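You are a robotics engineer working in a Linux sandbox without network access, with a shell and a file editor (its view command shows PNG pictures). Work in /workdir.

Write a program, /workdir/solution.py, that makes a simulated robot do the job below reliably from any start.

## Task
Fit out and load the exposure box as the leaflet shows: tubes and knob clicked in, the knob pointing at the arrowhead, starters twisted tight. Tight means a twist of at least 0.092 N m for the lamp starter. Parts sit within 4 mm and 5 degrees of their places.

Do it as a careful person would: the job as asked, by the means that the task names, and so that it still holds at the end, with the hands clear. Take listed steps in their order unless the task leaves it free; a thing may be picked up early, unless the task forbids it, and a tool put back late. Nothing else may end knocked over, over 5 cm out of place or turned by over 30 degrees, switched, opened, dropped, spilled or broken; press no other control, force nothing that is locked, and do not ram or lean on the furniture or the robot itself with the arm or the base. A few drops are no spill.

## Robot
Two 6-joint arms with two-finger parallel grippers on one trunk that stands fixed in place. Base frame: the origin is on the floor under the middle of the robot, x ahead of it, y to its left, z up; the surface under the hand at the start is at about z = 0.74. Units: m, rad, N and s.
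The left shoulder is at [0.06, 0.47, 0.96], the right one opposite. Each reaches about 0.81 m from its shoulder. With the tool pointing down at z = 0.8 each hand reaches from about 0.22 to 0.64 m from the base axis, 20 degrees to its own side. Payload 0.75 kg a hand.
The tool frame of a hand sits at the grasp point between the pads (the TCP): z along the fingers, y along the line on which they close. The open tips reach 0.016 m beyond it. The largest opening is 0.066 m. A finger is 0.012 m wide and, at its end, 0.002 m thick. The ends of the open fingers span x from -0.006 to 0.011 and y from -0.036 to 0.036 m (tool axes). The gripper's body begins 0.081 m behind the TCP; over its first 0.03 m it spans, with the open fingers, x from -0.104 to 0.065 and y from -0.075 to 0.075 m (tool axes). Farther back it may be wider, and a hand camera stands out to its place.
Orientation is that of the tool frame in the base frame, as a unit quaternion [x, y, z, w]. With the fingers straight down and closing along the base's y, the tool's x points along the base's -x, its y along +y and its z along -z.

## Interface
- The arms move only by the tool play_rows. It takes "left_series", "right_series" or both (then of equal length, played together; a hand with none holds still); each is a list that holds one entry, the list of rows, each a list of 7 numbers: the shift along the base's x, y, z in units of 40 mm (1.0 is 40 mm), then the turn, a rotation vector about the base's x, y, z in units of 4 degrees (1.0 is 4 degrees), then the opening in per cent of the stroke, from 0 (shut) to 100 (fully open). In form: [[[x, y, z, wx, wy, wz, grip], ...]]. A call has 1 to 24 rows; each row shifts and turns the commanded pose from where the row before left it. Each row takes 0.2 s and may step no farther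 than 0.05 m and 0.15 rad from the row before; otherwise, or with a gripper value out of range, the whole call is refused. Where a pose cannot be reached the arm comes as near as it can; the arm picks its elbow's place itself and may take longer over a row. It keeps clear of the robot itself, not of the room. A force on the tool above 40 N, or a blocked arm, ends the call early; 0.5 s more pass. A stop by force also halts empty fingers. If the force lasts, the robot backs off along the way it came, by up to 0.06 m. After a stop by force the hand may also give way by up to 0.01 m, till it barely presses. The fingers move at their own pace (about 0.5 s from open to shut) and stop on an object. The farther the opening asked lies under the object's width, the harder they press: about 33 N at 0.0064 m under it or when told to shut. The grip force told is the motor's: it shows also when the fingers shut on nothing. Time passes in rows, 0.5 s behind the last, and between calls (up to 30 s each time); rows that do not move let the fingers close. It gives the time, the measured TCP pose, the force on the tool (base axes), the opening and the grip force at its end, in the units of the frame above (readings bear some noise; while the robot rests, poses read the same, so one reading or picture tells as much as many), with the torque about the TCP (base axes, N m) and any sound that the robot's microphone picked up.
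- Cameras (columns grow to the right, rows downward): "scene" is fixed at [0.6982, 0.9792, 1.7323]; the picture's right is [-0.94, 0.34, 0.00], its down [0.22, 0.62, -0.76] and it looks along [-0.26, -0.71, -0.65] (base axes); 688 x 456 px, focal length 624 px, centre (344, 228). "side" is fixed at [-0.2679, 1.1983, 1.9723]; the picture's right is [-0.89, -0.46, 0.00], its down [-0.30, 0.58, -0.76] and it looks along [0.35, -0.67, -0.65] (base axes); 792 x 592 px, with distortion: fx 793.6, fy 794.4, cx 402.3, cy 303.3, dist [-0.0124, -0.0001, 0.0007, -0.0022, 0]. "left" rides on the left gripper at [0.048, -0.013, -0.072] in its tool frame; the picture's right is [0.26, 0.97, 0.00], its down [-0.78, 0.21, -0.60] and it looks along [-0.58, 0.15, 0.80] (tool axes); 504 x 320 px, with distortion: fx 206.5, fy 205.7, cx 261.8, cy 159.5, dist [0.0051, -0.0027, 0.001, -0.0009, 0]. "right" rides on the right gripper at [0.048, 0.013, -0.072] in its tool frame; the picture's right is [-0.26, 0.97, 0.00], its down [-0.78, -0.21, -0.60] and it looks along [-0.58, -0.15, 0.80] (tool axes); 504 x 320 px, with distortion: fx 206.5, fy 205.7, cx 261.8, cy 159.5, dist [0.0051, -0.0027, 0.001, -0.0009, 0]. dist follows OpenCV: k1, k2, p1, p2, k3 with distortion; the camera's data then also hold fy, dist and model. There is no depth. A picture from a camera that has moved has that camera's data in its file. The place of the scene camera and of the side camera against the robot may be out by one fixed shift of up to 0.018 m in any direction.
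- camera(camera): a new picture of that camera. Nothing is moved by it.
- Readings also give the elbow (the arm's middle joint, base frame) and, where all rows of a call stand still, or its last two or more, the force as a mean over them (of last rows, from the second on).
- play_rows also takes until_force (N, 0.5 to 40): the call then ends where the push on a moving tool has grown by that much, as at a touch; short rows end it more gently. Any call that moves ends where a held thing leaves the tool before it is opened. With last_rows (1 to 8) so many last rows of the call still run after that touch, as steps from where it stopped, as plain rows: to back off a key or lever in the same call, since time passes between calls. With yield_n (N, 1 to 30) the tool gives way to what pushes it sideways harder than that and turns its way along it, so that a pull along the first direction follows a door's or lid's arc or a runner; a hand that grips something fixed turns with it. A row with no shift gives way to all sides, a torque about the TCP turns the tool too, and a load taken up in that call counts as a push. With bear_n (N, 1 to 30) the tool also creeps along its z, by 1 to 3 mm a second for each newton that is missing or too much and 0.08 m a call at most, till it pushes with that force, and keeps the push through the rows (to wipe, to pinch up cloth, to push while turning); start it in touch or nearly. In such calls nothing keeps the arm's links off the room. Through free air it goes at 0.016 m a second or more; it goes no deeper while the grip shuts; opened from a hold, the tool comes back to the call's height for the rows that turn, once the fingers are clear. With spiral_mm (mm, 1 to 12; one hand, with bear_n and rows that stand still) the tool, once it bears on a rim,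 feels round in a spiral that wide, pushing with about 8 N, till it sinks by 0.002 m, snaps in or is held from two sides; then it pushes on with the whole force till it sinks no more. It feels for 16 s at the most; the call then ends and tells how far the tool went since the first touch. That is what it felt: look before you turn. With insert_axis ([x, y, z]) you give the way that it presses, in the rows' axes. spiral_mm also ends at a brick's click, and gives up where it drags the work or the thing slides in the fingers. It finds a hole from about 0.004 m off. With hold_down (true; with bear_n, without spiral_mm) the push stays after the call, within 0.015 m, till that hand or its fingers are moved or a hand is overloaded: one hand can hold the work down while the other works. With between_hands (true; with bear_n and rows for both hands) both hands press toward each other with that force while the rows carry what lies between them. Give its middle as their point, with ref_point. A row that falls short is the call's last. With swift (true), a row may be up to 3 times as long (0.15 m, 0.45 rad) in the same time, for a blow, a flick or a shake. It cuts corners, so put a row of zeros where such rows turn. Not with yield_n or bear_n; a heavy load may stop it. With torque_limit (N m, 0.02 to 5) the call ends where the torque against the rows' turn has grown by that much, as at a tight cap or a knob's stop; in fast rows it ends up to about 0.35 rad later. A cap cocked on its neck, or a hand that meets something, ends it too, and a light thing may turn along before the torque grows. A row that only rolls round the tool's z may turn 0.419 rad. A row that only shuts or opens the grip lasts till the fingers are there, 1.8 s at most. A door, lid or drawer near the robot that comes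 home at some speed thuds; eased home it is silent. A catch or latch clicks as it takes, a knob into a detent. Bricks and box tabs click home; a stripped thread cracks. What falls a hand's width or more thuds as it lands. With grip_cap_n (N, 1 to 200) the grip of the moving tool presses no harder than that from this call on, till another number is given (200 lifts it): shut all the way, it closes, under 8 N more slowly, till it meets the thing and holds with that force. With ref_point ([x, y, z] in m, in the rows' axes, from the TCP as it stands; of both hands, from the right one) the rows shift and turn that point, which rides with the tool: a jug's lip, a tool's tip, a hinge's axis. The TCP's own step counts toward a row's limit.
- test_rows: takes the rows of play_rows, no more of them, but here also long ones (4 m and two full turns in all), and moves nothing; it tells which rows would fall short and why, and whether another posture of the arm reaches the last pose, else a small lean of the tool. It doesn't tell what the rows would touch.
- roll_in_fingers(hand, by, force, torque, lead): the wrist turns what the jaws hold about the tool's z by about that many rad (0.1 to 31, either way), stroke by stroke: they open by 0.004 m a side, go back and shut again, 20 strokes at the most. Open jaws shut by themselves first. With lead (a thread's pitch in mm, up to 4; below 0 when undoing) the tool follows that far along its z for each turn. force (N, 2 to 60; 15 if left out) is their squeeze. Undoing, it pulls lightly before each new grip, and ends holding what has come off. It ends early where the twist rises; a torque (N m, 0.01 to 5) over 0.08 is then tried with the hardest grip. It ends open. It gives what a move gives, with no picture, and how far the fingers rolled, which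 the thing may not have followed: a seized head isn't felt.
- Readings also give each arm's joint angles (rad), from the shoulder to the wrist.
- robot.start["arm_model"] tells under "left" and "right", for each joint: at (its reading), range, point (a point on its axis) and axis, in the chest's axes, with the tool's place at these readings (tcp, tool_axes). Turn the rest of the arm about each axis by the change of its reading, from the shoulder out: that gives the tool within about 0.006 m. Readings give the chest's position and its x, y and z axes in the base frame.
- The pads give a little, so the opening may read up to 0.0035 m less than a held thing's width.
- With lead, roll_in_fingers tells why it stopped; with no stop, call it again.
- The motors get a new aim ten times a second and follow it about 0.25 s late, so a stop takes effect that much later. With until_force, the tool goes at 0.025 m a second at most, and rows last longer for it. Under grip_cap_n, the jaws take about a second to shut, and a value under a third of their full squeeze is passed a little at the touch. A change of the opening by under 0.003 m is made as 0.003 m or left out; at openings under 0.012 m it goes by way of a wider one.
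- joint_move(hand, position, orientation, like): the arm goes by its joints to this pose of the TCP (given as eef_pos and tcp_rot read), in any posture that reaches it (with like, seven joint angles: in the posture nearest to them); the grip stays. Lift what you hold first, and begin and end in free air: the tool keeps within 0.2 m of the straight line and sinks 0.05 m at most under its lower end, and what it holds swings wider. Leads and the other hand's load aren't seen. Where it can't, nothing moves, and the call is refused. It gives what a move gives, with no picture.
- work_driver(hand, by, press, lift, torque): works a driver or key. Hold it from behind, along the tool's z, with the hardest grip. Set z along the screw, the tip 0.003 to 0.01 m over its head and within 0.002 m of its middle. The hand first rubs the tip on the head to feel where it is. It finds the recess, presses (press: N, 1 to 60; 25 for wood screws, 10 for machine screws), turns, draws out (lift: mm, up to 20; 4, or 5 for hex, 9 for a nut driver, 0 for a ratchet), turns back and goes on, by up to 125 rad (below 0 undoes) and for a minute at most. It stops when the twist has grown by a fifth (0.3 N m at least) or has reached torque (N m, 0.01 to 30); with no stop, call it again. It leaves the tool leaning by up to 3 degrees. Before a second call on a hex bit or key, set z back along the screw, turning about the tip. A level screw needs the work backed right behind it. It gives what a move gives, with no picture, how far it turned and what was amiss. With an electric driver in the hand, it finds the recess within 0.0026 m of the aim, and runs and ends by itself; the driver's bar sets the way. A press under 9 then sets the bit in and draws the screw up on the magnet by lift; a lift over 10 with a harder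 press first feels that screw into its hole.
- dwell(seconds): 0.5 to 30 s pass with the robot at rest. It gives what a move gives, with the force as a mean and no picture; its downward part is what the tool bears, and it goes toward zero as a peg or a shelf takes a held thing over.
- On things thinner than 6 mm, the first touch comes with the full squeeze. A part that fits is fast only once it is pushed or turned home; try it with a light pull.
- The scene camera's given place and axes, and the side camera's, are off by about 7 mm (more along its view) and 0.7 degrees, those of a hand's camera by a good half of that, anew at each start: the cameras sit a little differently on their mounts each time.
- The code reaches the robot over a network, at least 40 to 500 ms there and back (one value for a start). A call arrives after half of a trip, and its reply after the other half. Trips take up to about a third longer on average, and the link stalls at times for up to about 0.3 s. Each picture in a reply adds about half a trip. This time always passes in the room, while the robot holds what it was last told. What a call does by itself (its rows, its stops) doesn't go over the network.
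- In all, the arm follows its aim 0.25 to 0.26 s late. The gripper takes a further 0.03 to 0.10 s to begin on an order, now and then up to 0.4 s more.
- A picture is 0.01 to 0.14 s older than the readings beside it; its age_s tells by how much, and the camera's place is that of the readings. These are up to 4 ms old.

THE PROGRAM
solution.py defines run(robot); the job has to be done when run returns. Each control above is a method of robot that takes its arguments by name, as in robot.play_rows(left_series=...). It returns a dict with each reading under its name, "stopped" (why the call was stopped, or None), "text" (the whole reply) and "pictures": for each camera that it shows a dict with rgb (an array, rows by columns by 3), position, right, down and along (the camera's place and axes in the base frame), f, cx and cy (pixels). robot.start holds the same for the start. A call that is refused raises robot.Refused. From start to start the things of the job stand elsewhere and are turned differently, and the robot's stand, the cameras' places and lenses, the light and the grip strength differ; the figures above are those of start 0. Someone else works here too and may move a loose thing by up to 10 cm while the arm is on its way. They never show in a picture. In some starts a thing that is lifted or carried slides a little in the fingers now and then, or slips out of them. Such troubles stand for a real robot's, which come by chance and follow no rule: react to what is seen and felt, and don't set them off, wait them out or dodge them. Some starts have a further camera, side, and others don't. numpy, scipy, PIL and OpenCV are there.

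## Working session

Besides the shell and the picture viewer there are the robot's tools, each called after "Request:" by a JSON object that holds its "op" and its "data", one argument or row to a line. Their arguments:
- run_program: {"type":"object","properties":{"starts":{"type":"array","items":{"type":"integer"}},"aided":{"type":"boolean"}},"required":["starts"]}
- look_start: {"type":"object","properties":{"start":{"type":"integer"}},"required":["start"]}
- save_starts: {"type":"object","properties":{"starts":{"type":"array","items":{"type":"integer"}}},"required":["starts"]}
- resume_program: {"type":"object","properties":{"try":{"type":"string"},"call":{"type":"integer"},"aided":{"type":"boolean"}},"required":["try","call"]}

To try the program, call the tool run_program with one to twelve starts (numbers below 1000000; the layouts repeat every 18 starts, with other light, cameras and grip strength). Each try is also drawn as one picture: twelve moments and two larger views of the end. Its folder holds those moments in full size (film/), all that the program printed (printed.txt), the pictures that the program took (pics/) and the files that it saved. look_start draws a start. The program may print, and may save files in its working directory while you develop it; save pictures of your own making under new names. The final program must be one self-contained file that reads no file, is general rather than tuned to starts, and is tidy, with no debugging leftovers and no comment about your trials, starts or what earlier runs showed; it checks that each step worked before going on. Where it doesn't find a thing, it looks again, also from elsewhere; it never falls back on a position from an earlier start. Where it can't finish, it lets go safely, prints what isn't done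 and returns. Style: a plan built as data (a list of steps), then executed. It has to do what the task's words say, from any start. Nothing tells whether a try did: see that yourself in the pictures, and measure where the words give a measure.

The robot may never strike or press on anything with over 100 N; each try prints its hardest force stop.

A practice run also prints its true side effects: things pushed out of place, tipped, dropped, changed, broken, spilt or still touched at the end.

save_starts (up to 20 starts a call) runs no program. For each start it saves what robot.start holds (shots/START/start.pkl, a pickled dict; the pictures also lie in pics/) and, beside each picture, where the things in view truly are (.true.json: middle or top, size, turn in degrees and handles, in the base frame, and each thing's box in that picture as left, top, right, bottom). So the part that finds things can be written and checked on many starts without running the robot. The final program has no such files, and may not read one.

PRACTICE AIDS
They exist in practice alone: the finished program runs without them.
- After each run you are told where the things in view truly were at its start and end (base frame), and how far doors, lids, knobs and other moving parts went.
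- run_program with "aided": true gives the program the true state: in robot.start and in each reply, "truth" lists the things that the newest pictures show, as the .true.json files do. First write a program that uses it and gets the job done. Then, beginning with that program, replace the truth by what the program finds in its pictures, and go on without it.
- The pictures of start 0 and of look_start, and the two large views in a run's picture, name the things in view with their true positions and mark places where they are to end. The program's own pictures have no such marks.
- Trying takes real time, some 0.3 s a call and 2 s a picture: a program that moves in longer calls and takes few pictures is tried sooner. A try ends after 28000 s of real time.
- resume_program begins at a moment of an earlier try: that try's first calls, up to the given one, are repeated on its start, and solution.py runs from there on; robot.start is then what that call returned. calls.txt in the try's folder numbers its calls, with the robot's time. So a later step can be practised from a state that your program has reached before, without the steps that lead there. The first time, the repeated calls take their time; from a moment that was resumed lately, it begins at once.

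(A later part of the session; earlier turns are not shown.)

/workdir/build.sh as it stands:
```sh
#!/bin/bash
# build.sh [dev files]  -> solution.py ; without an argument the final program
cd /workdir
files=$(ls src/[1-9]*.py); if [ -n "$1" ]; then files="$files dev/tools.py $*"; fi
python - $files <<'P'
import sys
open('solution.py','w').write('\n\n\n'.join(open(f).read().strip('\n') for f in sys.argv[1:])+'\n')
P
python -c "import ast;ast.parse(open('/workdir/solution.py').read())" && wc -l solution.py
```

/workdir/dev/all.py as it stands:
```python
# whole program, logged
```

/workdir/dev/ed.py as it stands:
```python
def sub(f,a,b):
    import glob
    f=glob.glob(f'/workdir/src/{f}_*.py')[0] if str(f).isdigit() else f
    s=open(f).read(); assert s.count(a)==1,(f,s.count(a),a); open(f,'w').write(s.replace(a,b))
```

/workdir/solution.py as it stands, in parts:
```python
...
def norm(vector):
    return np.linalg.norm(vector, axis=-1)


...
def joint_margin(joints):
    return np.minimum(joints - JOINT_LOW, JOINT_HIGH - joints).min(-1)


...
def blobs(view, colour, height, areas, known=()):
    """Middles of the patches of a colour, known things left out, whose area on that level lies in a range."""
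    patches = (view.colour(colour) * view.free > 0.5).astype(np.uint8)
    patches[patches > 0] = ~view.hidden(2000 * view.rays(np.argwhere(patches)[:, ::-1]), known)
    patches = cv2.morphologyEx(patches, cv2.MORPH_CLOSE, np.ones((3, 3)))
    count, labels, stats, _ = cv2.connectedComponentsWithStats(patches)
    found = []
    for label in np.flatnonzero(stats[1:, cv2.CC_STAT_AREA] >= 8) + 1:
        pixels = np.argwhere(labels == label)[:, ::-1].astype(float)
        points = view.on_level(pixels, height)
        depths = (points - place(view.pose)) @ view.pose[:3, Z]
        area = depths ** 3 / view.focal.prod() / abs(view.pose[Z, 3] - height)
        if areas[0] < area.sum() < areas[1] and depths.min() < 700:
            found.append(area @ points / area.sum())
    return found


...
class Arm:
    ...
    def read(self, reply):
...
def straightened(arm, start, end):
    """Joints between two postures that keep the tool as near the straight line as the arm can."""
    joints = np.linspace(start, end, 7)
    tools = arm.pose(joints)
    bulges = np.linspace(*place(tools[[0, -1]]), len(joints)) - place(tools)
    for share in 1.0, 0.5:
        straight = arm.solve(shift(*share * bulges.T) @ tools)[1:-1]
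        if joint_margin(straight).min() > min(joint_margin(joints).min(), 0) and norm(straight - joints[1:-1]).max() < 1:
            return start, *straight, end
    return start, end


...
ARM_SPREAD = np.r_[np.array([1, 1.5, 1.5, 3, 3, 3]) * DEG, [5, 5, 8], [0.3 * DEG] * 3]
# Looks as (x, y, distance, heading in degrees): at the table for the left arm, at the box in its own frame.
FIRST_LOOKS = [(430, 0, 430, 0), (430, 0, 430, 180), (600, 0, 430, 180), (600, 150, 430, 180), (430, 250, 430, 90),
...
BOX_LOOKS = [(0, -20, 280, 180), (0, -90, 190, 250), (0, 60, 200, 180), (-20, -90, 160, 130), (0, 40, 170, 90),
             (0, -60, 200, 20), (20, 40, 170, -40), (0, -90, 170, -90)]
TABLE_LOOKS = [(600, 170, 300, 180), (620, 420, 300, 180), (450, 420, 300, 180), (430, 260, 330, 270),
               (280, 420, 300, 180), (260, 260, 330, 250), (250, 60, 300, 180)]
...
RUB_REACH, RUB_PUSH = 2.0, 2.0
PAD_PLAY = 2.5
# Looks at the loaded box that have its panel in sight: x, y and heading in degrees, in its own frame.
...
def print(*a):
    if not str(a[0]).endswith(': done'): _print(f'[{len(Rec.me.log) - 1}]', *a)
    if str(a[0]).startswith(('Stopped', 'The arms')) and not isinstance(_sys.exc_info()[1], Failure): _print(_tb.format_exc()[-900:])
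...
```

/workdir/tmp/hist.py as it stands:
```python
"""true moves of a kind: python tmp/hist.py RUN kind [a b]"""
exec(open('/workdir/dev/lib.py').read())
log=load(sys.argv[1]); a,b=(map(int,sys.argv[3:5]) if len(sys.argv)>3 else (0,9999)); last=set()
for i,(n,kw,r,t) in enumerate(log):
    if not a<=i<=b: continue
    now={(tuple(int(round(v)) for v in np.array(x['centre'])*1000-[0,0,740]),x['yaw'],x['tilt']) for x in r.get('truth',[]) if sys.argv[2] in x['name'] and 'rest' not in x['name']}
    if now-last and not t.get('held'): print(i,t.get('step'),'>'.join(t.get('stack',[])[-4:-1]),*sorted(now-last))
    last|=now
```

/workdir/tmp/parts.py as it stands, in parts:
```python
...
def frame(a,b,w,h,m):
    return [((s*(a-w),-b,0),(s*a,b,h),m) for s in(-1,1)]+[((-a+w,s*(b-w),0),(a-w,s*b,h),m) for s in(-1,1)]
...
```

```bash
cd /workdir && rm -rf tmp/src_027 && cp -r src tmp/src_027 && python dev/tr.py 027_start119 72 95 | cut -c1-200; python tmp/hist.py 027_start119 tube 0 100 | cut -c1-200 | head -30; python dev/tr.py 027_start121 190 262 | cut -c1-200
```

```text
72 l look>travel (274.7,57.4,221.3) err(-1.4,0.4,0.3)
73 l survey>look
74 l survey>travel (323.4,474.4,314.8) err(-0.0,2.0,-0.2) leg ('right', 0, 16, 10, ([ 553., -210.,   14.]), ([320.,   5.,   9.]), False)
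75 r hover>travel (554.3,-206.9,74.8) err(2.5,-0.1,0.4)
76 r fetch>hover
77 r close_on>glide (551.5,-205.2,47.7) err(-0.2,1.0,0.3) F(1,2,4) g28.1
78 r close_on>glide (551.3,-205.9,21.5) err(-0.4,0.3,-1.9) F(-3,-1,3) g28.1
79 r fetch>close_on>grip (552.9,-206.1,22.2) F(3,3,6) g20.9 SETBACK the fingers did not shut on the tube
80 r clear_hands>grip (552.6,-206.3,21.1) F(-0,-0,3) g31.0
81 r clear_hands>glide (552.5,-205.5,61.1) err(-0.1,0.8,0.0) F(-2,-2,-6) g31.0
82 r look>travel (424.0,65.2,222.9) err(-1.6,-1.7,-1.6)
83 r take_stock>look box 488.3 102.7
84 r look>travel (526.3,-196.2,155.5) err(0.4,1.5,2.5)
85 r take_stock>look leg ('right', 0, 16, 10, ([ 558., -210.,   14.]), ([320.,   5.,   9.]), False)
87 r hover>travel (556.7,-212.1,74.4) err(0.9,0.7,-0.6)
88 r fetch>hover
89 r close_on>glide (554.6,-213.1,47.9) err(0.1,-0.5,-0.5) F(3,2,3) g27.8
90 r close_on>glide (554.3,-212.4,24.1) err(-0.3,0.2,-0.3) F(-14,-8,3) g27.8
91 r fetch>close_on>grip (555.7,-211.5,24.8) F(-7,-4,4) g14.4
92 r lift_out>glide (555.2,-211.9,47.4) err(-0.6,-0.4,-2.4) F(-1,-1,-6) g14.4 held(557.3,-210.7,36.2) true(557.5,-210.2,36.0) 11
94 r set_down>travel (318.2,7.6,52.4) err(-0.9,1.2,2.1)
95 r fetch>set_down>look_in_hand inhand(0.2,-0.1,-0.2)(0.0,0.7,-0.0) est-true(-1.1,0.7,-0.7) tilt1.0
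0 None  ((550, -211, 13), -100.0, 8) ((585, -217, 13), -100.0, 4) ((621, -223, 13), -100.0, 4)
78 tube 1 close_on>glide>drive ((621, -223, 13), -100.0, 7)
79 tube 1 fetch>close_on>grip ((553, -212, 13), -100.0, 9) ((589, -218, 15), -100.0, 9) ((624, -223, 17), -100.0, 9)
80 tube 1 persist>clear_hands>grip ((553, -212, 13), -100.0, 11) ((589, -218, 13), -100.0, 11) ((626, -224, 13), -100.0, 11)
91 tube 1 fetch>close_on>grip ((554, -211, 13), -100.0, 12) ((589, -217, 13), -100.0, 15) ((625, -223, 13), -100.0, 19)
93 tube 1 set_down>travel>drive ((385, -68, 79), 52.0, 3)
100 tube 1 let_go>glide>drive ((315, 2, 8), 120.0, 11)
190 l make_way>travel (331.4,465.9,318.9) err(-0.3,0.9,1.7)
192 r hover>travel (429.4,-107.6,73.8) err(3.0,0.0,3.3)
193 r fetch>hover
194 r close_on>glide (423.5,-106.8,41.8) err(-1.4,-0.5,-1.2) F(2,1,4) g31.4
195 r settle>nudge (425.0,-105.9,41.3) err(0.2,0.3,-0.5) F(5,3,-1) g31.4
196 r close_on>glide (424.6,-106.5,20.3) err(-0.3,-0.3,1.3) F(-9,-9,3) g31.4
197 r fetch>close_on>grip (425.1,-105.9,20.8) F(-8,-10,3) g19.2
198 r lift_out>glide (424.6,-106.8,44.2) err(-0.4,-0.9,-1.6) F(-0,-1,-6) g19.2 held(431.8,-110.3,32.4) true(432.5,-110.2,35.0) 90
200 r set_down>travel (437.4,-287.7,50.7) err(-2.6,0.3,-1.6)
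201 r fetch>set_down>look_in_hand inhand(1.0,-0.1,-2.8)(0.0,3.6,-0.0) est-true(-0.4,-1.5,0.8) tilt90.0
202 r set_down>glide (440.4,-288.9,28.3) err(0.4,-0.6,0.3) F(-10,-6,3) g19.2 held(440.5,-280.6,18.8) true(441.8,-279.3,18.0) 86
203 r set_down>glide (442.3,-286.8,21.4) err(2.2,1.5,3.4) F(-10,-7,8) g19.2 held(442.2,-278.4,11.9) true(442.8,-277.3,11.0) 86
204 r relax>glide (442.9,-287.1,21.6) err(0.6,-0.3,0.2) F(-1,0,0) g19.2 held(442.7,-278.8,12.1) true(442.8,-277.3,11.0) 86
205 r set_down>let_go>grip (442.7,-286.9,21.6) F(-2,0,-0) g32.6 held(442.6,-278.5,12.1) true(446.8,-277.3,11.0) 90
206 r let_go>glide (443.5,-287.0,71.9) err(0.7,-0.1,0.3) F(-0,-0,-8) g32.6 leg ('right', 8, 21, 45, ([ 443., -279.,   10.]), ([ 420., -310.,   18.]), False)
208 r hover>travel (445.0,-294.7,72.0) err(2.2,-0.3,1.6)
209 r fetch>hover
210 r close_on>glide (446.6,-291.4,45.0) err(-1.5,-1.0,-0.2) F(-8,-2,4) g32.6
211 r settle>nudge (447.9,-290.5,46.0) err(-0.2,0.4,0.4) F(0,-1,-1) g32.6
212 r close_on>glide (448.9,-289.6,20.5) err(0.8,0.8,-0.7) F(-8,-2,6) g32.6
213 r fetch>close_on>grip (450.3,-289.6,20.4) F(-8,-2,5) g19.2
214 r lift_out>glide (449.0,-289.3,42.4) err(-1.3,0.3,-3.0) F(8,2,-9) g19.2 held(448.8,-274.5,33.2) true(448.8,-276.4,32.0) 90
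216 r set_down>travel (418.7,-319.2,63.4) err(-1.3,-0.1,0.6)
217 r fetch>set_down>look_in_hand inhand(3.1,-0.0,1.1)(0.0,14.4,-0.0) est-true(0.3,4.0,0.1) tilt0.0
218 r set_down>glide (420.1,-318.5,42.1) err(0.1,-0.2,0.1) F(-1,-1,-7) g19.2 held(420.2,-310.1,26.1) true(420.4,-313.1,27.0) 14
219 r set_down>glide (423.2,-318.0,35.1) err(3.2,0.3,3.1) F(-10,-4,9) g19.2 held(423.3,-309.6,19.1) true(423.4,-313.1,20.0) 14
220 r relax>glide (424.5,-318.4,35.3) err(1.3,-0.4,0.2) F(-4,-0,-0) g19.2 held(424.6,-310.0,19.3) true(424.4,-313.1,20.0) 15
221 r set_down>let_go>grip (425.1,-318.5,35.5) F(-4,-1,-2) g34.4 held(425.3,-310.2,19.5) true(424.3,-318.1,18.0) 0
222 r let_go>glide (425.4,-319.3,85.8) err(0.4,-0.8,0.4) F(0,1,-7) g34.4 leg ('right', 2, 21, 12, ([ 425., -310.,   18.]), ([496.,   3.,  40.]), True)
223 r hover>travel (432.7,-307.8,91.3) err(3.0,0.9,3.2)
224 r fetch>hover leg ('right', 2, 21, 12, ([ 424., -318.,   17.]), ([496.,   3.,  40.]), True)
225 r hover>travel (428.6,-316.6,85.5) err(-0.5,0.3,-1.8)
226 r fetch>hover
227 r close_on>glide (429.3,-316.5,62.1) err(0.1,0.7,0.9) F(2,2,4) g34.4
228 r close_on>glide (428.5,-317.1,36.5) err(-0.7,0.1,-0.8) F(3,1,4) g34.4
229 r fetch>close_on>grip (428.5,-317.1,36.5) F(-5,-2,5) g19.2
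230 r lift_out>glide (426.8,-317.6,59.4) err(-1.8,-0.5,-2.1) F(2,-0,-7) g19.2 held(422.3,-318.8,40.0) true(423.3,-318.1,41.0) 0
231 r lower_into>travel (494.5,0.9,101.4) err(1.1,1.7,7.5)
232 r lower_into>glide (493.3,3.1,82.9) err(-0.1,3.8,5.1) F(-10,-12,1) g19.2 held(496.0,7.3,63.7) true(495.8,7.2,66.0) 2
233 r lower_into>look_in_hand seen(0.2,0.2,1.2) inhand(0.1,-0.2,-0.5)(0.0,2.1,0.0) est-true(0.0,0.3,0.2) tilt1.0 SETBACK the hand cannot take the starter to its place as it lies in the fingers
234 r resists_pull>glide (491.6,1.9,91.6) err(-1.8,-1.2,-0.3) F(15,17,-3) g19.2 held(493.9,6.2,72.9) true(494.8,6.2,74.0) 1
235 r lift_out>glide (490.9,1.3,101.0) err(-2.5,-1.8,-7.0) F(-13,-13,-0) g19.2 held(493.1,5.5,82.2) true(493.8,5.2,83.0) 1
236 r set_down>travel (430.2,-319.7,64.7) err(2.3,-2.3,-1.4)
237 r put_aside>set_down>look_in_hand inhand(-0.5,0.0,-0.3)(0.0,-2.2,0.0) est-true(-0.6,-0.5,-0.2) tilt4.0
238 r set_down>glide (428.5,-318.3,41.6) err(0.5,-0.9,-2.1) F(-10,-4,2) g19.2 held(424.9,-319.4,22.9) true(425.3,-319.1,23.0) 1
239 r set_down>glide (428.4,-317.9,36.5) err(0.4,-0.5,2.7) F(-9,-4,9) g19.2 held(424.6,-319.1,17.8) true(424.3,-319.1,18.0) 0
240 r relax>glide (427.9,-318.1,36.6) err(-0.5,-0.2,0.1) F(-5,-2,-2) g19.2 held(424.0,-319.3,17.9) true(424.3,-319.1,18.0) 0
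241 r set_down>let_go>grip (428.0,-318.4,36.6) F(1,1,-1) g34.4 held(424.2,-319.7,17.9) true(424.3,-319.1,18.0) 0
242 r let_go>glide (428.7,-317.6,86.4) err(0.7,0.7,-0.2) F(1,-1,-7) g34.4
243 r look>travel (433.1,29.6,241.2) err(-3.1,0.8,5.5)
244 r take_stock>look box 441.7 96.7
245 r look>travel (433.7,-346.2,160.7) err(1.2,-1.9,-5.5)
246 r take_stock>look leg ('right', 20, 21, 0, ([ 422., -192.,   10.]), ([ 430., -220.,   10.]), False)
248 r hover>travel (415.1,-191.4,71.2) err(1.5,0.2,1.1)
249 r fetch>hover
251 r look>travel (444.7,-189.6,190.8) err(-3.3,0.3,1.7)
252 r choose>look_for>look leg ('right', 20, 21, 0, ([ 461., -235.,   10.]), ([ 380., -190.,   10.]), False)
253 r hover>travel (456.8,-230.4,68.1) err(2.1,0.3,-2.3)
254 r fetch>hover
255 r close_on>glide (457.2,-228.9,43.5) err(1.3,-0.7,0.3) F(-9,-5,3) g31.4
256 r settle>nudge (455.5,-227.6,43.5) err(-0.4,0.7,-0.0) F(1,-0,-1) g31.4
257 r close_on>glide (456.1,-228.6,19.2) err(0.2,-0.3,-0.0) F(-7,-4,4) g31.4
258 r fetch>close_on>grip (456.8,-228.5,19.2) F(-8,-4,4) g19.6
259 r lift_out>glide (457.2,-228.6,42.6) err(0.4,-0.1,-1.6) F(-0,-1,-7) g19.6 held(463.2,-232.6,32.7) true(464.2,-232.5,34.0) 90
261 r set_down>travel (385.9,-190.6,49.9) err(-1.2,-0.6,-0.6)
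262 r fetch>set_down>look_in_hand inhand(0.0,-0.2,-1.7)(-0.0,1.7,-0.3) est-true(1.2,-0.1,-0.4) tilt89.0
```

```bash
cd /workdir && python - <<'E'
exec(open('dev/ed.py').read())
sub(85,"PAD_PLAY = 2.5","PAD_PLAY = 2.2")
sub(65,"# Looks as (x, y, distance, heading in degrees): at the table for the left arm, at the box in its own frame.",
"# Looks as (x, y, distance, heading in degrees). BOX_LOOKS are in the box's frame, TABLE_LOOKS as for the left arm.")
E
./build.sh; awk 'length>120{print FILENAME": "FNR": "length}' src/*.py; python -m pyflakes solution.py 2>&1 | head; python - <<'E'
import ast,collections,re
src=open('/workdir/solution.py').read(); t=ast.parse(src)
names=collections.Counter(re.findall(r'[A-Za-z_][A-Za-z_0-9]*',src))
defs=set()
for n in ast.walk(t):
    if isinstance(n,(ast.FunctionDef,ast.ClassDef)): defs.add(n.name)
    if isinstance(n,ast.Name) and isinstance(n.ctx,ast.Store): defs.add(n.id)
    if isinstance(n,ast.Attribute) and isinstance(n.ctx,ast.Store): defs.add(n.attr)
    if isinstance(n,ast.arg): defs.add(n.arg)
print([d for d in defs if names[d]<2])
# unused args/locals per function
for f in ast.walk(t):
    if isinstance(f,ast.FunctionDef):
        loads={n.id for n in ast.walk(f) if isinstance(n,ast.Name) and isinstance(n.ctx,ast.Load)}
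        st={n.id for n in ast.walk(f) if isinstance(n,ast.Name) and isinstance(n.ctx,ast.Store)}|{a.arg for a in f.args.args}
        u=st-loads-{'_','self'}
        if u: print(f.name,u)
E
```

```text
1997 solution.py
src/60_motion.py: 49: 121
python3.13: No module named pyflakes
[]
blobs {'count'}
lay_in {'aim'}
note_table {'votes'}
```

```bash
cd /workdir && python - <<'E'
exec(open('dev/ed.py').read())
sub(30,"count, labels, stats, _ = cv2","_, labels, stats, _ = cv2")
sub(60,'''        if joint_margin(straight).min() > min(joint_margin(joints).min(), 0) and norm(straight - joints[1:-1]).max() < 1:
''','''        in_range = joint_margin(straight).min() > min(joint_margin(joints).min(), 0)
        if in_range and norm(straight - joints[1:-1]).max() < 1:
''')
E
./build.sh && cp solution.py tmp/solution_027.py && ./build.sh dev/all.py
```

```text
1998 solution.py
2082 solution.py
```

Request:
{"op": "run_program", "data": {
  "starts": [200,201,202,203,204,205],
  "aided": true
}}

```text
start 200: the program ran to its end; ended at 1174 s after 543 calls; force stops 0; side effects: none; picture: runs/028_start200/film.png
truly, at the start (base frame, m): framed glass middle [0.612, 0.403, 0.749], turned 145.0 degrees; pink coated screen middle [0.369, 0.373, 0.754], turned -78.0 degrees; pressure pad middle [0.335, -0.187, 0.765], turned -88.0 degrees; red ring weight middle [0.337, -0.34, 0.75], turned -173.0 degrees; red ring weight middle [0.38, -0.44, 0.75], turned -30.0 degrees; lamp tube middle [0.552, -0.251, 0.753], turned -68.0 degrees; lamp starter middle [0.464, -0.145, 0.75], turned 67.0 degrees; lamp tube middle [0.586, -0.237, 0.753], turned -68.0 degrees; lamp starter middle [0.421, -0.289, 0.75], turned 151.0 degrees; lamp tube middle [0.619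, -0.223, 0.753], turned -68.0 degrees; lamp starter middle [0.489, -0.242, 0.758], turned -97.0 degrees; timer knob middle [0.509, -0.367, 0.748], turned -20.0 degrees; tube rest middle [0.586, -0.237, 0.746], turned -68.0 degrees; exposure box middle [0.485, 0.051, 0.767], turned -90.0 degrees
truly, at the end (base frame, m): framed glass middle [0.612, 0.403, 0.749], turned 145.0 degrees; pink coated screen middle [0.369, 0.373, 0.754], turned -78.0 degrees; pressure pad middle [0.335, -0.187, 0.765], turned -88.0 degrees; red ring weight middle [0.337, -0.34, 0.75], turned -173.0 degrees; red ring weight middle [0.38, -0.44, 0.75], turned -30.0 degrees; lamp tube middle [0.443, 0.1, 0.762], turned 90.0 degrees; lamp starter middle [0.12, -0.119, 0.056], turned 102.0 degrees; lamp tube middle [0.485, 0.1, 0.762], turned 90.0 degrees; lamp starter middle [0.494, -0.043, 0.78], turned 66.0 degrees; lamp tube middle [0.527, 0.099, 0.762], turned 90.0 degrees; lamp starter middle [0.539, -0.043, 0.78], turned -113.0 degrees; timer knob middle [0.509, -0.367, 0.748], turned -20.0 degrees
[539] Stopped: no starter was found. Not done: starter 3, knob, glass, screen, pad, weight 1, weight 2, centring.
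time 1173.8 cpu 77 calls 544

start 201: the program ran to its end; ended at 872 s after 526 calls; force stops 0; side effects: none; picture: runs/028_start201/film.png
truly, at the start (base frame, m): framed glass middle [0.649, 0.422, 0.749], turned 77.0 degrees; pink coated screen middle [0.427, 0.395, 0.754], turned -81.0 degrees; pressure pad middle [0.306, -0.217, 0.765], turned -123.0 degrees; red ring weight middle [0.282, -0.342, 0.75], turned -9.0 degrees; red ring weight middle [0.632, -0.327, 0.75], turned 166.0 degrees; lamp tube middle [0.483, -0.281, 0.753], turned -92.0 degrees; lamp starter middle [0.563, -0.134, 0.75], turned -155.0 degrees; lamp tube middle [0.519, -0.282, 0.753], turned -92.0 degrees; lamp starter middle [0.499, -0.153, 0.758], turned -102.0 degrees; lamp tube middle [0.555, -0.284, 0.753], turned -92.0 degrees; lamp starter middle [0.408, -0.242, 0.75], turned 18.0 degrees; timer knob middle [0.437, -0.383, 0.748], turned -17.0 degrees; exposure box middle [0.435, 0.051, 0.767], turned -90.0 degrees; tube rest middle [0.52, -0.282, 0.746], turned -92.0 degrees; exposure leaflet middle [0.728, -0.016, 0.873], turned -85.0 degrees
truly, at the end (base frame, m): framed glass middle [0.435, 0.1, 0.795], turned -90.0 degrees; pink coated screen middle [0.435, 0.099, 0.805], turned -90.0 degrees; pressure pad middle [0.435, 0.1, 0.818], turned -90.0 degrees; red ring weight middle [0.434, 0.142, 0.824], turned 36.0 degrees; red ring weight middle [0.434, 0.058, 0.824], turned -146.0 degrees; lamp tube middle [0.476, 0.099, 0.762], turned -90.0 degrees; lamp starter middle [0.443, -0.043, 0.78], turned 166.0 degrees; lamp tube middle [0.434, 0.099, 0.762], turned -90.0 degrees; lamp starter middle [0.488, -0.043, 0.78], turned -177.0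 degrees; lamp tube middle [0.392, 0.1, 0.762], turned -90.0 degrees; lamp starter middle [0.398, -0.043, 0.78], turned -159.0 degrees; timer knob middle [0.375, -0.083, 0.783], turned -90.0 degrees; tube rest middle [0.52, -0.282, 0.746], turned -92.0 degrees
[511] centring, attempt 1: the pad or the screen was 2.7 mm off
time 871.9 cpu 59 calls 527

start 202: the program ran to its end; ended at 1016 s after 550 calls; force stops 0; side effects: none; picture: runs/028_start202/film.png
truly, at the start (base frame, m): framed glass middle [0.597, 0.402, 0.749], turned -150.0 degrees; pink coated screen middle [0.339, 0.363, 0.754], turned -167.0 degrees; pressure pad middle [0.309, -0.197, 0.765], turned -85.0 degrees; red ring weight middle [0.33, -0.334, 0.75], turned -65.0 degrees; red ring weight middle [0.431, -0.359, 0.75], turned -107.0 degrees; lamp tube middle [0.494, -0.267, 0.753], turned -89.0 degrees; lamp starter middle [0.42, -0.144, 0.75], turned 40.0 degrees; lamp tube middle [0.53, -0.266, 0.753], turned -89.0 degrees; lamp starter middle [0.398, -0.21, 0.75], turned 73.0 degrees; lamp tube middle [0.566, -0.266, 0.753], turned -89.0 degrees; lamp starter middle [0.425, -0.271, 0.75], turned -132.0 degrees; timer knob middle [0.332, -0.452, 0.748], turned 76.0 degrees; exposure box middle [0.435, 0.051, 0.767], turned -90.0 degrees; tube rest middle [0.531, -0.266, 0.746], turned -89.0 degrees; exposure leaflet middle [0.728, 0.049, 0.873], turned -86.0 degrees
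truly, at the end (base frame, m): framed glass middle [0.436, 0.099, 0.795], turned -90.0 degrees; pink coated screen middle [0.435, 0.101, 0.805], turned 89.0 degrees; pressure pad middle [0.434, 0.101, 0.818], turned -91.0 degrees; red ring weight middle [0.436, 0.142, 0.824], turned -8.0 degrees; red ring weight middle [0.433, 0.059, 0.824], turned 142.0 degrees; lamp tube middle [0.477, 0.099, 0.762], turned -90.0 degrees; lamp starter middle [0.489, -0.043, 0.78], turned -138.0 degrees; lamp tube middle [0.435, 0.099, 0.762], turned -90.0 degrees; lamp starter middle [0.444, -0.043, 0.78], turned -106.0 degrees; lamp tube middle [0.393, 0.1, 0.762], turned -90.0 degrees; lamp starter middle [0.399, -0.042, 0.78], turned -178.0 degrees; timer knob middle [0.376, -0.083, 0.783], turned -89.0 degrees; tube rest middle [0.524, -0.266, 0.746], turned -89.0 degrees
[431] pad, attempt 1: the pad slipped from the fingers
[510] weight 2, attempt 1: the weight slipped from the fingers
time 1015.9 cpu 85 calls 551

start 203: the program ran to its end; ended at 1016 s after 619 calls; force stops 0; side effects: none; picture: runs/028_start203/film.png
truly, at the start (base frame, m): framed glass middle [0.666, 0.438, 0.749], turned -150.0 degrees; pink coated screen middle [0.336, 0.359, 0.754], turned -61.0 degrees; pressure pad middle [0.284, -0.175, 0.765], turned -97.0 degrees; red ring weight middle [0.362, -0.411, 0.75], turned 175.0 degrees; red ring weight middle [0.368, -0.349, 0.75], turned -90.0 degrees; lamp tube middle [0.511, -0.207, 0.753], turned -100.0 degrees; lamp starter middle [0.415, -0.168, 0.75], turned -163.0 degrees; lamp tube middle [0.547, -0.214, 0.753], turned -100.0 degrees; lamp starter middle [0.374, -0.257, 0.75], turned 159.0 degrees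; lamp tube middle [0.687, -0.326, 0.748], turned 116.0 degrees; lamp starter middle [0.459, -0.321, 0.758], turned -101.0 degrees; timer knob middle [0.514, -0.362, 0.748], turned 151.0 degrees; exposure box middle [0.435, 0.051, 0.767], turned -90.0 degrees; tube rest middle [0.547, -0.214, 0.746], turned -100.0 degrees
truly, at the end (base frame, m): framed glass middle [0.436, 0.1, 0.795], turned -90.0 degrees; pink coated screen middle [0.436, 0.101, 0.805], turned -90.0 degrees; pressure pad middle [0.437, 0.102, 0.818], turned -90.0 degrees; red ring weight middle [0.437, 0.06, 0.824], turned 70.0 degrees; red ring weight middle [0.437, 0.143, 0.824], turned -41.0 degrees; lamp tube middle [0.477, 0.1, 0.762], turned -90.0 degrees; lamp starter middle [0.49, -0.042, 0.78], turned 109.0 degrees; lamp tube middle [0.435, 0.1, 0.762], turned -90.0 degrees; lamp starter middle [0.445, -0.042, 0.78], turned -112.0 degrees; lamp tube middle [0.393, 0.1, 0.762], turned 90.0 degrees; lamp starter middle [0.4, -0.042, 0.78], turned -161.0 degrees; timer knob middle [0.376, -0.083, 0.783], turned -90.0 degrees
[409] glass, attempt 1: the glass slipped from the fingers
[472] screen, attempt 1: the screen is 7.7 mm and 1.1 degrees off
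[523] pad, attempt 1: the pad slipped from the fingers
time 1016.2 cpu 75 calls 620

start 204: the program ran to its end; ended at 1259 s after 749 calls; force stops 0; side effects: none; picture: runs/028_start204/film.png
truly, at the start (base frame, m): framed glass middle [0.701, 0.44, 0.749], turned 157.0 degrees; pink coated screen middle [0.417, 0.52, 0.754], turned 114.0 degrees; pressure pad middle [0.343, -0.192, 0.765], turned 106.0 degrees; red ring weight middle [0.539, -0.321, 0.75], turned -105.0 degrees; red ring weight middle [0.337, 0.077, 0.75], turned -70.0 degrees; lamp tube middle [0.554, -0.2, 0.753], turned -86.0 degrees; lamp starter middle [0.442, -0.133, 0.75], turned 56.0 degrees; lamp tube middle [0.59, -0.197, 0.753], turned -86.0 degrees; lamp starter middle [0.596, -0.1, 0.75], turned -173.0 degrees; lamp tube middle [0.689, -0.226, 0.748], turned 93.0 degrees; lamp starter middle [0.494, -0.23, 0.75], turned 98.0 degrees; timer knob middle [0.44, -0.292, 0.748], turned 98.0 degrees; exposure box middle [0.485, 0.101, 0.767], turned -90.0 degrees; tube rest middle [0.59, -0.197, 0.746], turned -86.0 degrees
truly, at the end (base frame, m): framed glass middle [0.486, 0.15, 0.795], turned -90.0 degrees; pink coated screen middle [0.485, 0.149, 0.805], turned -90.0 degrees; pressure pad middle [0.486, 0.149, 0.818], turned 90.0 degrees; red ring weight middle [0.487, 0.191, 0.824], turned -72.0 degrees; red ring weight middle [0.487, 0.107, 0.824], turned -83.0 degrees; lamp tube middle [0.527, 0.15, 0.762], turned -90.0 degrees; lamp starter middle [0.495, 0.008, 0.78], turned -166.0 degrees; lamp tube middle [0.485, 0.15, 0.762], turned -90.0 degrees; lamp starter middle [0.54, 0.008, 0.78], turned 68.0 degrees; lamp tube middle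 [0.443, 0.15, 0.762], turned 90.0 degrees; lamp starter middle [0.45, 0.008, 0.78], turned 105.0 degrees; timer knob middle [0.427, -0.033, 0.783], turned -91.0 degrees
[461] screen, attempt 1: the screen is 6.3 mm and 0.9 degrees off
[488] screen, attempt 2: the screen is 7.1 mm and 1.8 degrees off
[734] centring, attempt 1: the pad or the screen was 5.3 mm off
time 1259.0 cpu 72 calls 750

start 205: the program ran to its end; ended at 936 s after 472 calls; force stops 0; side effects: none; picture: runs/028_start205/film.png
truly, at the start (base frame, m): framed glass middle [0.573, 0.377, 0.749], turned -99.0 degrees; pink coated screen middle [0.353, 0.364, 0.754], turned 59.0 degrees; pressure pad middle [0.247, -0.282, 0.765], turned 94.0 degrees; red ring weight middle [0.351, -0.401, 0.75], turned 47.0 degrees; red ring weight middle [0.524, -0.444, 0.75], turned -93.0 degrees; lamp tube middle [0.433, -0.322, 0.753], turned -74.0 degrees; lamp starter middle [0.344, -0.202, 0.75], turned -147.0 degrees; lamp tube middle [0.468, -0.312, 0.753], turned -74.0 degrees; lamp starter middle [0.459, -0.208, 0.758], turned -78.0 degrees; lamp tube middle [0.654, -0.293, 0.748], turned 85.0 degrees; lamp starter middle [0.335, -0.325, 0.75], turned 77.0 degrees; timer knob middle [0.459, -0.474, 0.748], turned -46.0 degrees; exposure box middle [0.385, 0.001, 0.767], turned -90.0 degrees; tube rest middle [0.468, -0.312, 0.746], turned -74.0 degrees; exposure leaflet middle [0.744, 0.009, 0.873], turned -91.0 degrees
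truly, at the end (base frame, m): framed glass middle [0.385, 0.05, 0.795], turned -90.0 degrees; pink coated screen middle [0.383, 0.05, 0.805], turned -90.0 degrees; pressure pad middle [0.383, 0.052, 0.818], turned -90.0 degrees; red ring weight middle [0.383, 0.01, 0.824], turned 83.0 degrees; red ring weight middle [0.383, 0.094, 0.824], turned -86.0 degrees; lamp tube middle [0.385, 0.05, 0.762], turned 90.0 degrees; lamp starter middle [0.395, -0.092, 0.78], turned -146.0 degrees; lamp tube middle [0.427, 0.05, 0.762], turned -90.0 degrees; lamp starter middle [0.44, -0.092, 0.78], turned -177.0 degrees; lamp tube middle [0.343, 0.05, 0.762], turned 90.0 degrees; lamp starter middle [0.35, -0.092, 0.78], turned -130.0 degrees; timer knob middle [0.327, -0.133, 0.783], turned -89.0 degrees; tube rest middle [0.469, -0.312, 0.746], turned -74.0 degrees
[457] centring, attempt 1: the pad or the screen was 2.7 mm off
time 936.3 cpu 56 calls 473
```

```bash
cd /workdir; python tmp/hist.py 028_start200 starter 150 545 | cut -c1-200 | tail -32
```

```text
150 tube 2 persist>persist>put_in ((421, -289, 10), 151.0, 90) ((464, -145, 10), 67.0, 90) ((489, -242, 18), -97.0, 0)
193 starter 1 fetch>close_on>grip ((464, -146, 11), 152.0, 90)
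208 starter 1 fetch>close_on>grip ((351, 1, 10), 90.0, 90)
210 starter 1 set_down>travel>drive ((360, 39, 110), -143.0, 35)
217 starter 1 let_go>glide>drive ((362, -96, 11), -83.0, 90)
228 starter 1 fetch>close_on>grip ((363, -96, 10), -83.0, 90)
230 starter 1 set_down>travel>drive ((349, -12, 41), 117.0, 90)
243 starter 1 fetch>close_on>grip ((351, 1, 11), 89.0, 90)
245 starter 1 set_down>travel>drive ((360, 39, 109), -7.0, 35)
252 starter 1 let_go>glide>drive ((122, -113, -679), 100.0, 72)
253 starter 1 make_way>travel>drive ((120, -119, -684), 102.0, 90)
273 starter 1 fetch>close_on>grip ((489, -243, 18), -96.0, 1)
292 starter 1 put_in>twist_tight>grip ((540, -42, 41), -27.0, 0)
293 starter 1 put_in>twist_tight>drive ((540, -42, 40), -113.0, 0)
328 starter 2 fetch>close_on>grip ((422, -288, 11), -126.0, 90)
356 starter 2 fetch>close_on>grip ((350, -1, 10), -91.0, 90)
358 starter 2 set_down>travel>drive ((359, -37, 112), 132.0, 35)
385 starter 2 fetch>close_on>grip ((350, -55, 18), 157.0, 0)
400 starter 2 put_in>twist_tight>grip ((494, -43, 41), 152.0, 0)
401 starter 2 put_in>twist_tight>drive ((494, -43, 40), 66.0, 0)
```

```bash
cd /workdir && python dev/tr.py 028_start200 186 256 | cut -c1-230; python dev/tr.py 028_start200 350 386 | cut -c1-230
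```

```text
186 l  seen(-0.7,0.4,-1.2) misfit -0.0 -1.6 -0.7 | 0.2 0.0 0.0 leg ('right', 13, 21, 0, ([ 467., -141.,   10.]), ([350.,   5.,  10.]), False)
187 l make_way>travel (315.4,476.8,312.3) err(-0.2,2.7,-1.3)
188 r hover>travel (468.7,-140.9,69.7) err(2.1,1.7,-0.8)
189 r fetch>hover
190 r close_on>glide (465.2,-142.6,44.7) err(-0.9,-1.2,0.5) F(3,2,3) g31.5
191 r settle>nudge (465.7,-141.7,44.7) err(-0.5,-0.4,0.0) F(-8,-7,-0) g31.5
192 r close_on>glide (465.4,-142.0,18.0) err(-0.7,-0.6,-2.2) F(-6,-3,3) g31.5
193 r fetch>close_on>grip (466.3,-141.3,18.5) F(-6,-5,4) g19.3
194 r lift_out>glide (466.9,-139.8,43.7) err(0.6,1.5,0.2) F(5,4,-5) g19.3 held(467.6,-138.1,35.4) true(468.1,-138.2,37.0) 90
195 r set_down>travel (351.9,5.9,49.8) err(0.1,0.9,0.9)
196 r fetch>set_down>look_in_hand inhand(-0.9,-0.2,-1.1)(-0.0,1.0,0.2) est-true(-2.0,1.0,-0.5) tilt91.0
197 r set_down>glide (352.5,5.7,24.9) err(-0.5,0.9,-0.8) F(-10,-15,3) g19.1 held(349.6,5.9,17.7) true(352.2,5.3,19.0) 89
198 r set_down>glide (352.8,4.4,17.4) err(-0.1,-0.4,1.7) F(-7,-10,5) g19.1 held(349.9,4.6,10.2) true(351.2,5.2,11.0) 89
199 r relax>glide (352.2,4.8,17.4) err(-0.6,0.4,-0.0) F(7,11,-0) g19.1 held(349.3,5.0,10.2) true(352.2,5.3,11.0) 89
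200 r set_down>let_go>grip (352.5,4.6,17.4) F(6,10,-2) g32.2 held(349.6,4.8,10.2) true(352.2,7.3,11.0) 90
201 r let_go>glide (352.8,4.9,68.1) err(0.3,0.4,0.7) F(1,3,-6) g32.2 leg ('left', 8, 21, 45, ([349.,   5.,  10.]), ([350.,  65.,  18.]), False)
203 r make_way>travel (324.8,-467.4,318.0) err(-1.7,-3.6,0.9)
204 l hover>travel (336.0,1.5,74.6) err(2.4,-3.5,4.2)
205 l fetch>hover
206 l close_on>glide (336.6,6.1,44.6) err(-0.1,-0.3,-0.1) F(-0,-3,4) g33.6
207 l close_on>glide (337.9,5.5,21.1) err(1.2,-1.0,0.4) F(-3,9,5) g33.6
208 l fetch>close_on>grip (338.3,4.0,21.1) F(-3,7,4) g19.6
209 l lift_out>glide (337.4,5.4,41.8) err(-0.9,1.4,-4.2) F(3,-12,-7) g19.6 held(351.3,5.6,31.4) true(351.2,6.2,31.0) 90
211 l set_down>travel (346.6,61.5,106.2) err(6.9,-3.5,44.2) left hand out of reach, approached as far as the arm can: row 8 (row 8: the arm would meet
212 l fetch>set_down>look_in_hand inhand(-0.5,0.0,-0.4)(-0.0,0.8,-0.0) est-true(-1.2,-0.6,-0.2) tilt6.0
213 l set_down>glide (346.3,61.3,104.6) err(5.7,-3.7,64.3) F(-2,2,4) g19.6 held(356.9,60.5,91.2) true(358.4,61.3,92.0) 5 left hand out of reach, approached as far as the arm can: row 1 (row 1: the arm would meet
214 l set_down>glide (346.3,61.3,104.6) err(5.7,-3.7,74.3) F(-2,2,2) g19.6 held(356.9,60.5,91.2) true(358.4,61.3,91.0) 5 left hand out of reach, approached as far as the arm can: row 1 (row 1: the arm would meet
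215 l relax>glide (347.6,57.6,107.2) err(1.3,-3.7,2.6) F(-2,2,-3) g19.6 held(358.3,56.7,93.9) true(359.5,57.4,94.0) 6
216 l set_down>let_go>grip (348.3,57.0,108.1) F(0,-0,-2) g34.5 held(359.1,55.9,94.9) true(349.8,-40.8,11.0) 90
217 l let_go>glide (352.0,51.4,165.8) err(3.7,-5.5,7.7) F(0,-0,-6) g34.5 leg ('right', 3, 21, 24, ([358.,  57.,  18.]), ([542., -35.,  40.]), True)
219 l make_way>travel (316.8,475.7,316.3) err(1.2,1.6,2.7)
220 r hover>travel (358.0,56.7,89.4) err(0.5,1.5,0.1)
221 r fetch>hover
222 r look>travel (307.0,56.9,185.8) err(-1.6,-1.2,-0.3)
223 r choose>look_for>look leg ('right', 35, 36, 15, ([364., -91.,  10.]), ([350.,   5.,  10.]), False)
224 r hover>travel (365.7,-85.7,67.2) err(2.1,0.3,-2.2)
225 r fetch>hover
226 r close_on>glide (362.4,-87.4,42.3) err(-0.7,-0.9,-1.5) F(2,5,4) g46.0
227 r close_on>glide (363.3,-85.5,20.3) err(0.2,1.0,0.5) F(-8,-12,4) g46.0
228 r fetch>close_on>grip (364.5,-85.7,20.3) F(-8,-12,4) g34.7
229 r lift_out>glide (364.1,-86.1,43.6) err(-0.3,-0.4,-1.7) F(-2,-3,-6) g34.7 held(365.0,-92.2,34.2) true(366.5,-91.6,35.0) 90
231 r set_down>travel (350.0,3.5,52.7) err(0.0,2.0,1.6)
232 r fetch>set_down>look_in_hand inhand(-0.1,-0.2,-0.5)(-0.1,0.1,-0.1) est-true(-1.2,-0.2,-0.4) tilt91.0
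233 r set_down>glide (349.6,2.4,30.0) err(-0.7,0.7,1.3) F(-9,-16,2) g34.7 held(349.4,5.8,19.9) true(350.2,5.2,20.0) 90
234 r set_down>glide (351.7,1.6,20.6) err(1.5,-0.1,1.9) F(-4,-6,4) g34.7 held(351.5,5.0,10.4) true(352.2,5.3,10.0) 90
235 r relax>glide (351.9,1.5,20.6) err(0.2,-0.1,0.0) F(4,8,-1) g34.7 held(351.7,4.9,10.4) true(352.2,5.3,10.0) 90
236 r set_down>let_go>grip (352.1,2.2,20.3) F(7,14,-1) g45.8 held(351.9,5.6,10.2) true(352.2,7.3,11.0) 90
237 r let_go>glide (352.1,1.2,70.6) err(-0.0,-0.9,0.3) F(-2,-3,-6) g45.8 leg ('left', 8, 21, 45, ([352.,   5.,  10.]), ([350.,  65.,  18.]), False)
238 r make_way>travel (325.0,-466.5,316.7) err(-1.6,-2.7,-0.5)
239 l hover>travel (336.4,0.7,73.1) err(0.4,-4.2,2.7)
240 l fetch>hover
241 l close_on>glide (336.4,5.5,44.7) err(-0.7,-0.9,-0.2) F(-0,-2,4) g34.5
242 l close_on>glide (338.2,5.6,20.6) err(1.1,-0.8,-0.3) F(-3,10,4) g34.5
243 l fetch>close_on>grip (338.1,4.1,21.6) F(-3,11,4) g19.6
244 l lift_out>glide (337.0,5.2,42.8) err(-1.0,1.1,-3.8) F(3,-10,-8) g19.6 held(351.5,5.1,32.0) true(351.2,6.2,32.0) 89
246 l set_down>travel (348.0,60.5,105.0) err(8.6,-4.5,42.3) left hand out of reach, approached as far as the arm can: row 8 (row 8: the arm would meet
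247 l fetch>set_down>look_in_hand inhand(-0.7,0.0,-1.1)(-0.1,1.0,-0.1) est-true(-0.2,-0.8,0.3) tilt6.0
248 l set_down>glide (347.9,60.6,104.5) err(7.0,-4.5,63.9) F(-1,2,2) g19.6 held(358.2,59.6,90.8) true(358.4,61.3,91.0) 6 left hand out of reach, approached as far as the arm can: row 1 (row 1: the arm would meet
249 l set_down>glide (347.7,61.2,103.9) err(6.8,-3.8,73.4) F(0,1,3) g19.6 held(358.0,60.3,90.2) true(358.4,61.3,91.0) 6 left hand out of reach, approached as far as the arm can: row 1 (row 1: the arm would meet
250 l relax>glide (349.1,60.0,105.8) err(1.4,-1.2,1.9) F(-0,2,-3) g19.6 held(359.5,59.1,92.2) true(360.5,59.4,91.0) 6
251 l set_down>let_go>grip (349.4,59.2,106.6) F(-1,3,-2) g34.5 held(359.9,58.2,93.0) true(297.9,-50.5,11.0) 90
252 l let_go>glide (351.4,55.1,163.3) err(2.0,-4.1,6.7) F(1,0,-7) g34.5 heard: thud, thud leg ('right', 3, 21, 24, ([359.,  59.,  18.]), ([542., -35.,  40.]), True)
254 l make_way>travel (316.2,475.5,315.3) err(0.6,1.4,1.7)
255 r hover>travel (359.2,59.5,92.6) err(0.6,1.9,3.3)
256 r fetch>hover
350 r hover>travel (336.1,5.1,71.1) err(2.0,0.9,0.7)
351 r fetch>hover
352 r close_on>glide (336.6,1.2,42.3) err(-1.5,-0.8,-1.7) F(-4,-13,4) g32.2
353 r settle>nudge (338.8,3.5,44.9) err(1.5,1.4,1.9) F(-1,-3,-0) g32.2
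354 r settle>nudge (337.8,1.9,43.9) err(-0.5,-0.2,-0.5) F(-0,-4,0) g32.2
355 r close_on>glide (338.3,2.6,19.0) err(0.3,0.6,-1.0) F(-4,-12,6) g32.2
356 r fetch>close_on>grip (339.1,3.0,18.8) F(-2,-8,4) g19.1
357 r lift_out>glide (338.6,3.2,41.7) err(-0.5,0.2,-2.1) F(4,13,-6) g19.6 held(353.1,3.2,32.9) true(351.2,2.2,33.0) 90
359 r set_down>travel (343.2,-56.1,61.9) err(1.8,-1.1,-0.6)
360 r fetch>set_down>look_in_hand inhand(-0.3,-0.2,-0.1)(0.0,-0.7,0.0) est-true(-0.2,0.1,-1.6) tilt1.0
361 r set_down>glide (340.4,-56.1,38.6) err(-1.1,-0.9,-2.0) F(-2,-11,5) g19.6 held(348.9,-55.9,24.0) true(350.0,-55.8,26.0) 1
362 r set_down>glide (341.7,-53.1,32.6) err(0.2,2.0,1.9) F(-4,-9,4) g19.6 held(350.2,-52.9,18.0) true(351.0,-52.8,20.0) 1
363 r relax>glide (341.9,-52.4,32.8) err(0.3,0.7,0.3) F(2,2,-2) g19.6 held(350.5,-52.1,18.2) true(352.0,-51.7,20.0) 1
364 r set_down>let_go>grip (341.8,-52.8,32.8) F(-1,-4,-1) g34.5 held(350.4,-52.5,18.2) true(352.0,-51.7,18.0) 0
365 r let_go>glide (341.5,-53.3,85.3) err(-0.3,-0.5,2.5) F(3,9,-6) g34.5
367 r look>travel (378.5,-50.9,189.2) err(-2.4,-0.2,-1.1)
368 r choose>look_for>look
369 r look>travel (352.4,-80.7,192.1) err(0.4,1.7,1.8)
370 r choose>look_for>look
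371 r look>travel (321.1,-70.1,190.7) err(0.8,-1.6,0.4)
372 r choose>look_for>look
373 r look>travel (451.3,-99.5,191.5) err(-0.1,0.8,1.2)
374 r choose>look_for>look
375 r look>travel (287.5,46.0,192.0) err(-0.4,-1.8,0.6)
376 r choose>look_for>look
377 r look>travel (439.8,3.7,182.4) err(0.4,1.1,2.1)
378 r choose>look_for>look leg ('right', 1, 21, 12, ([351., -51.,  17.]), ([497., -36.,  40.]), True)
379 r hover>travel (352.7,-49.6,86.2) err(1.4,1.1,-2.6)
380 r fetch>hover
381 r close_on>glide (354.6,-50.5,63.5) err(2.5,0.3,1.1) F(-4,-4,4) g34.5
382 r settle>nudge (353.5,-49.3,63.5) err(1.3,1.4,0.4) F(4,6,-1) g34.5
383 r settle>nudge (352.1,-51.4,62.6) err(-0.0,-0.7,-0.5) F(4,6,-2) g34.5
384 r close_on>glide (350.3,-51.9,37.1) err(-1.8,-1.2,-1.3) F(-5,-8,2) g34.5
385 r fetch>close_on>grip (350.7,-51.3,37.2) F(-4,-6,3) g19.1
386 r lift_out>glide (349.0,-53.8,60.1) err(-1.7,-2.6,-2.2) F(-1,-2,-6) g19.1 held(349.4,-53.5,39.8) true(350.0,-52.8,41.0) 0
```

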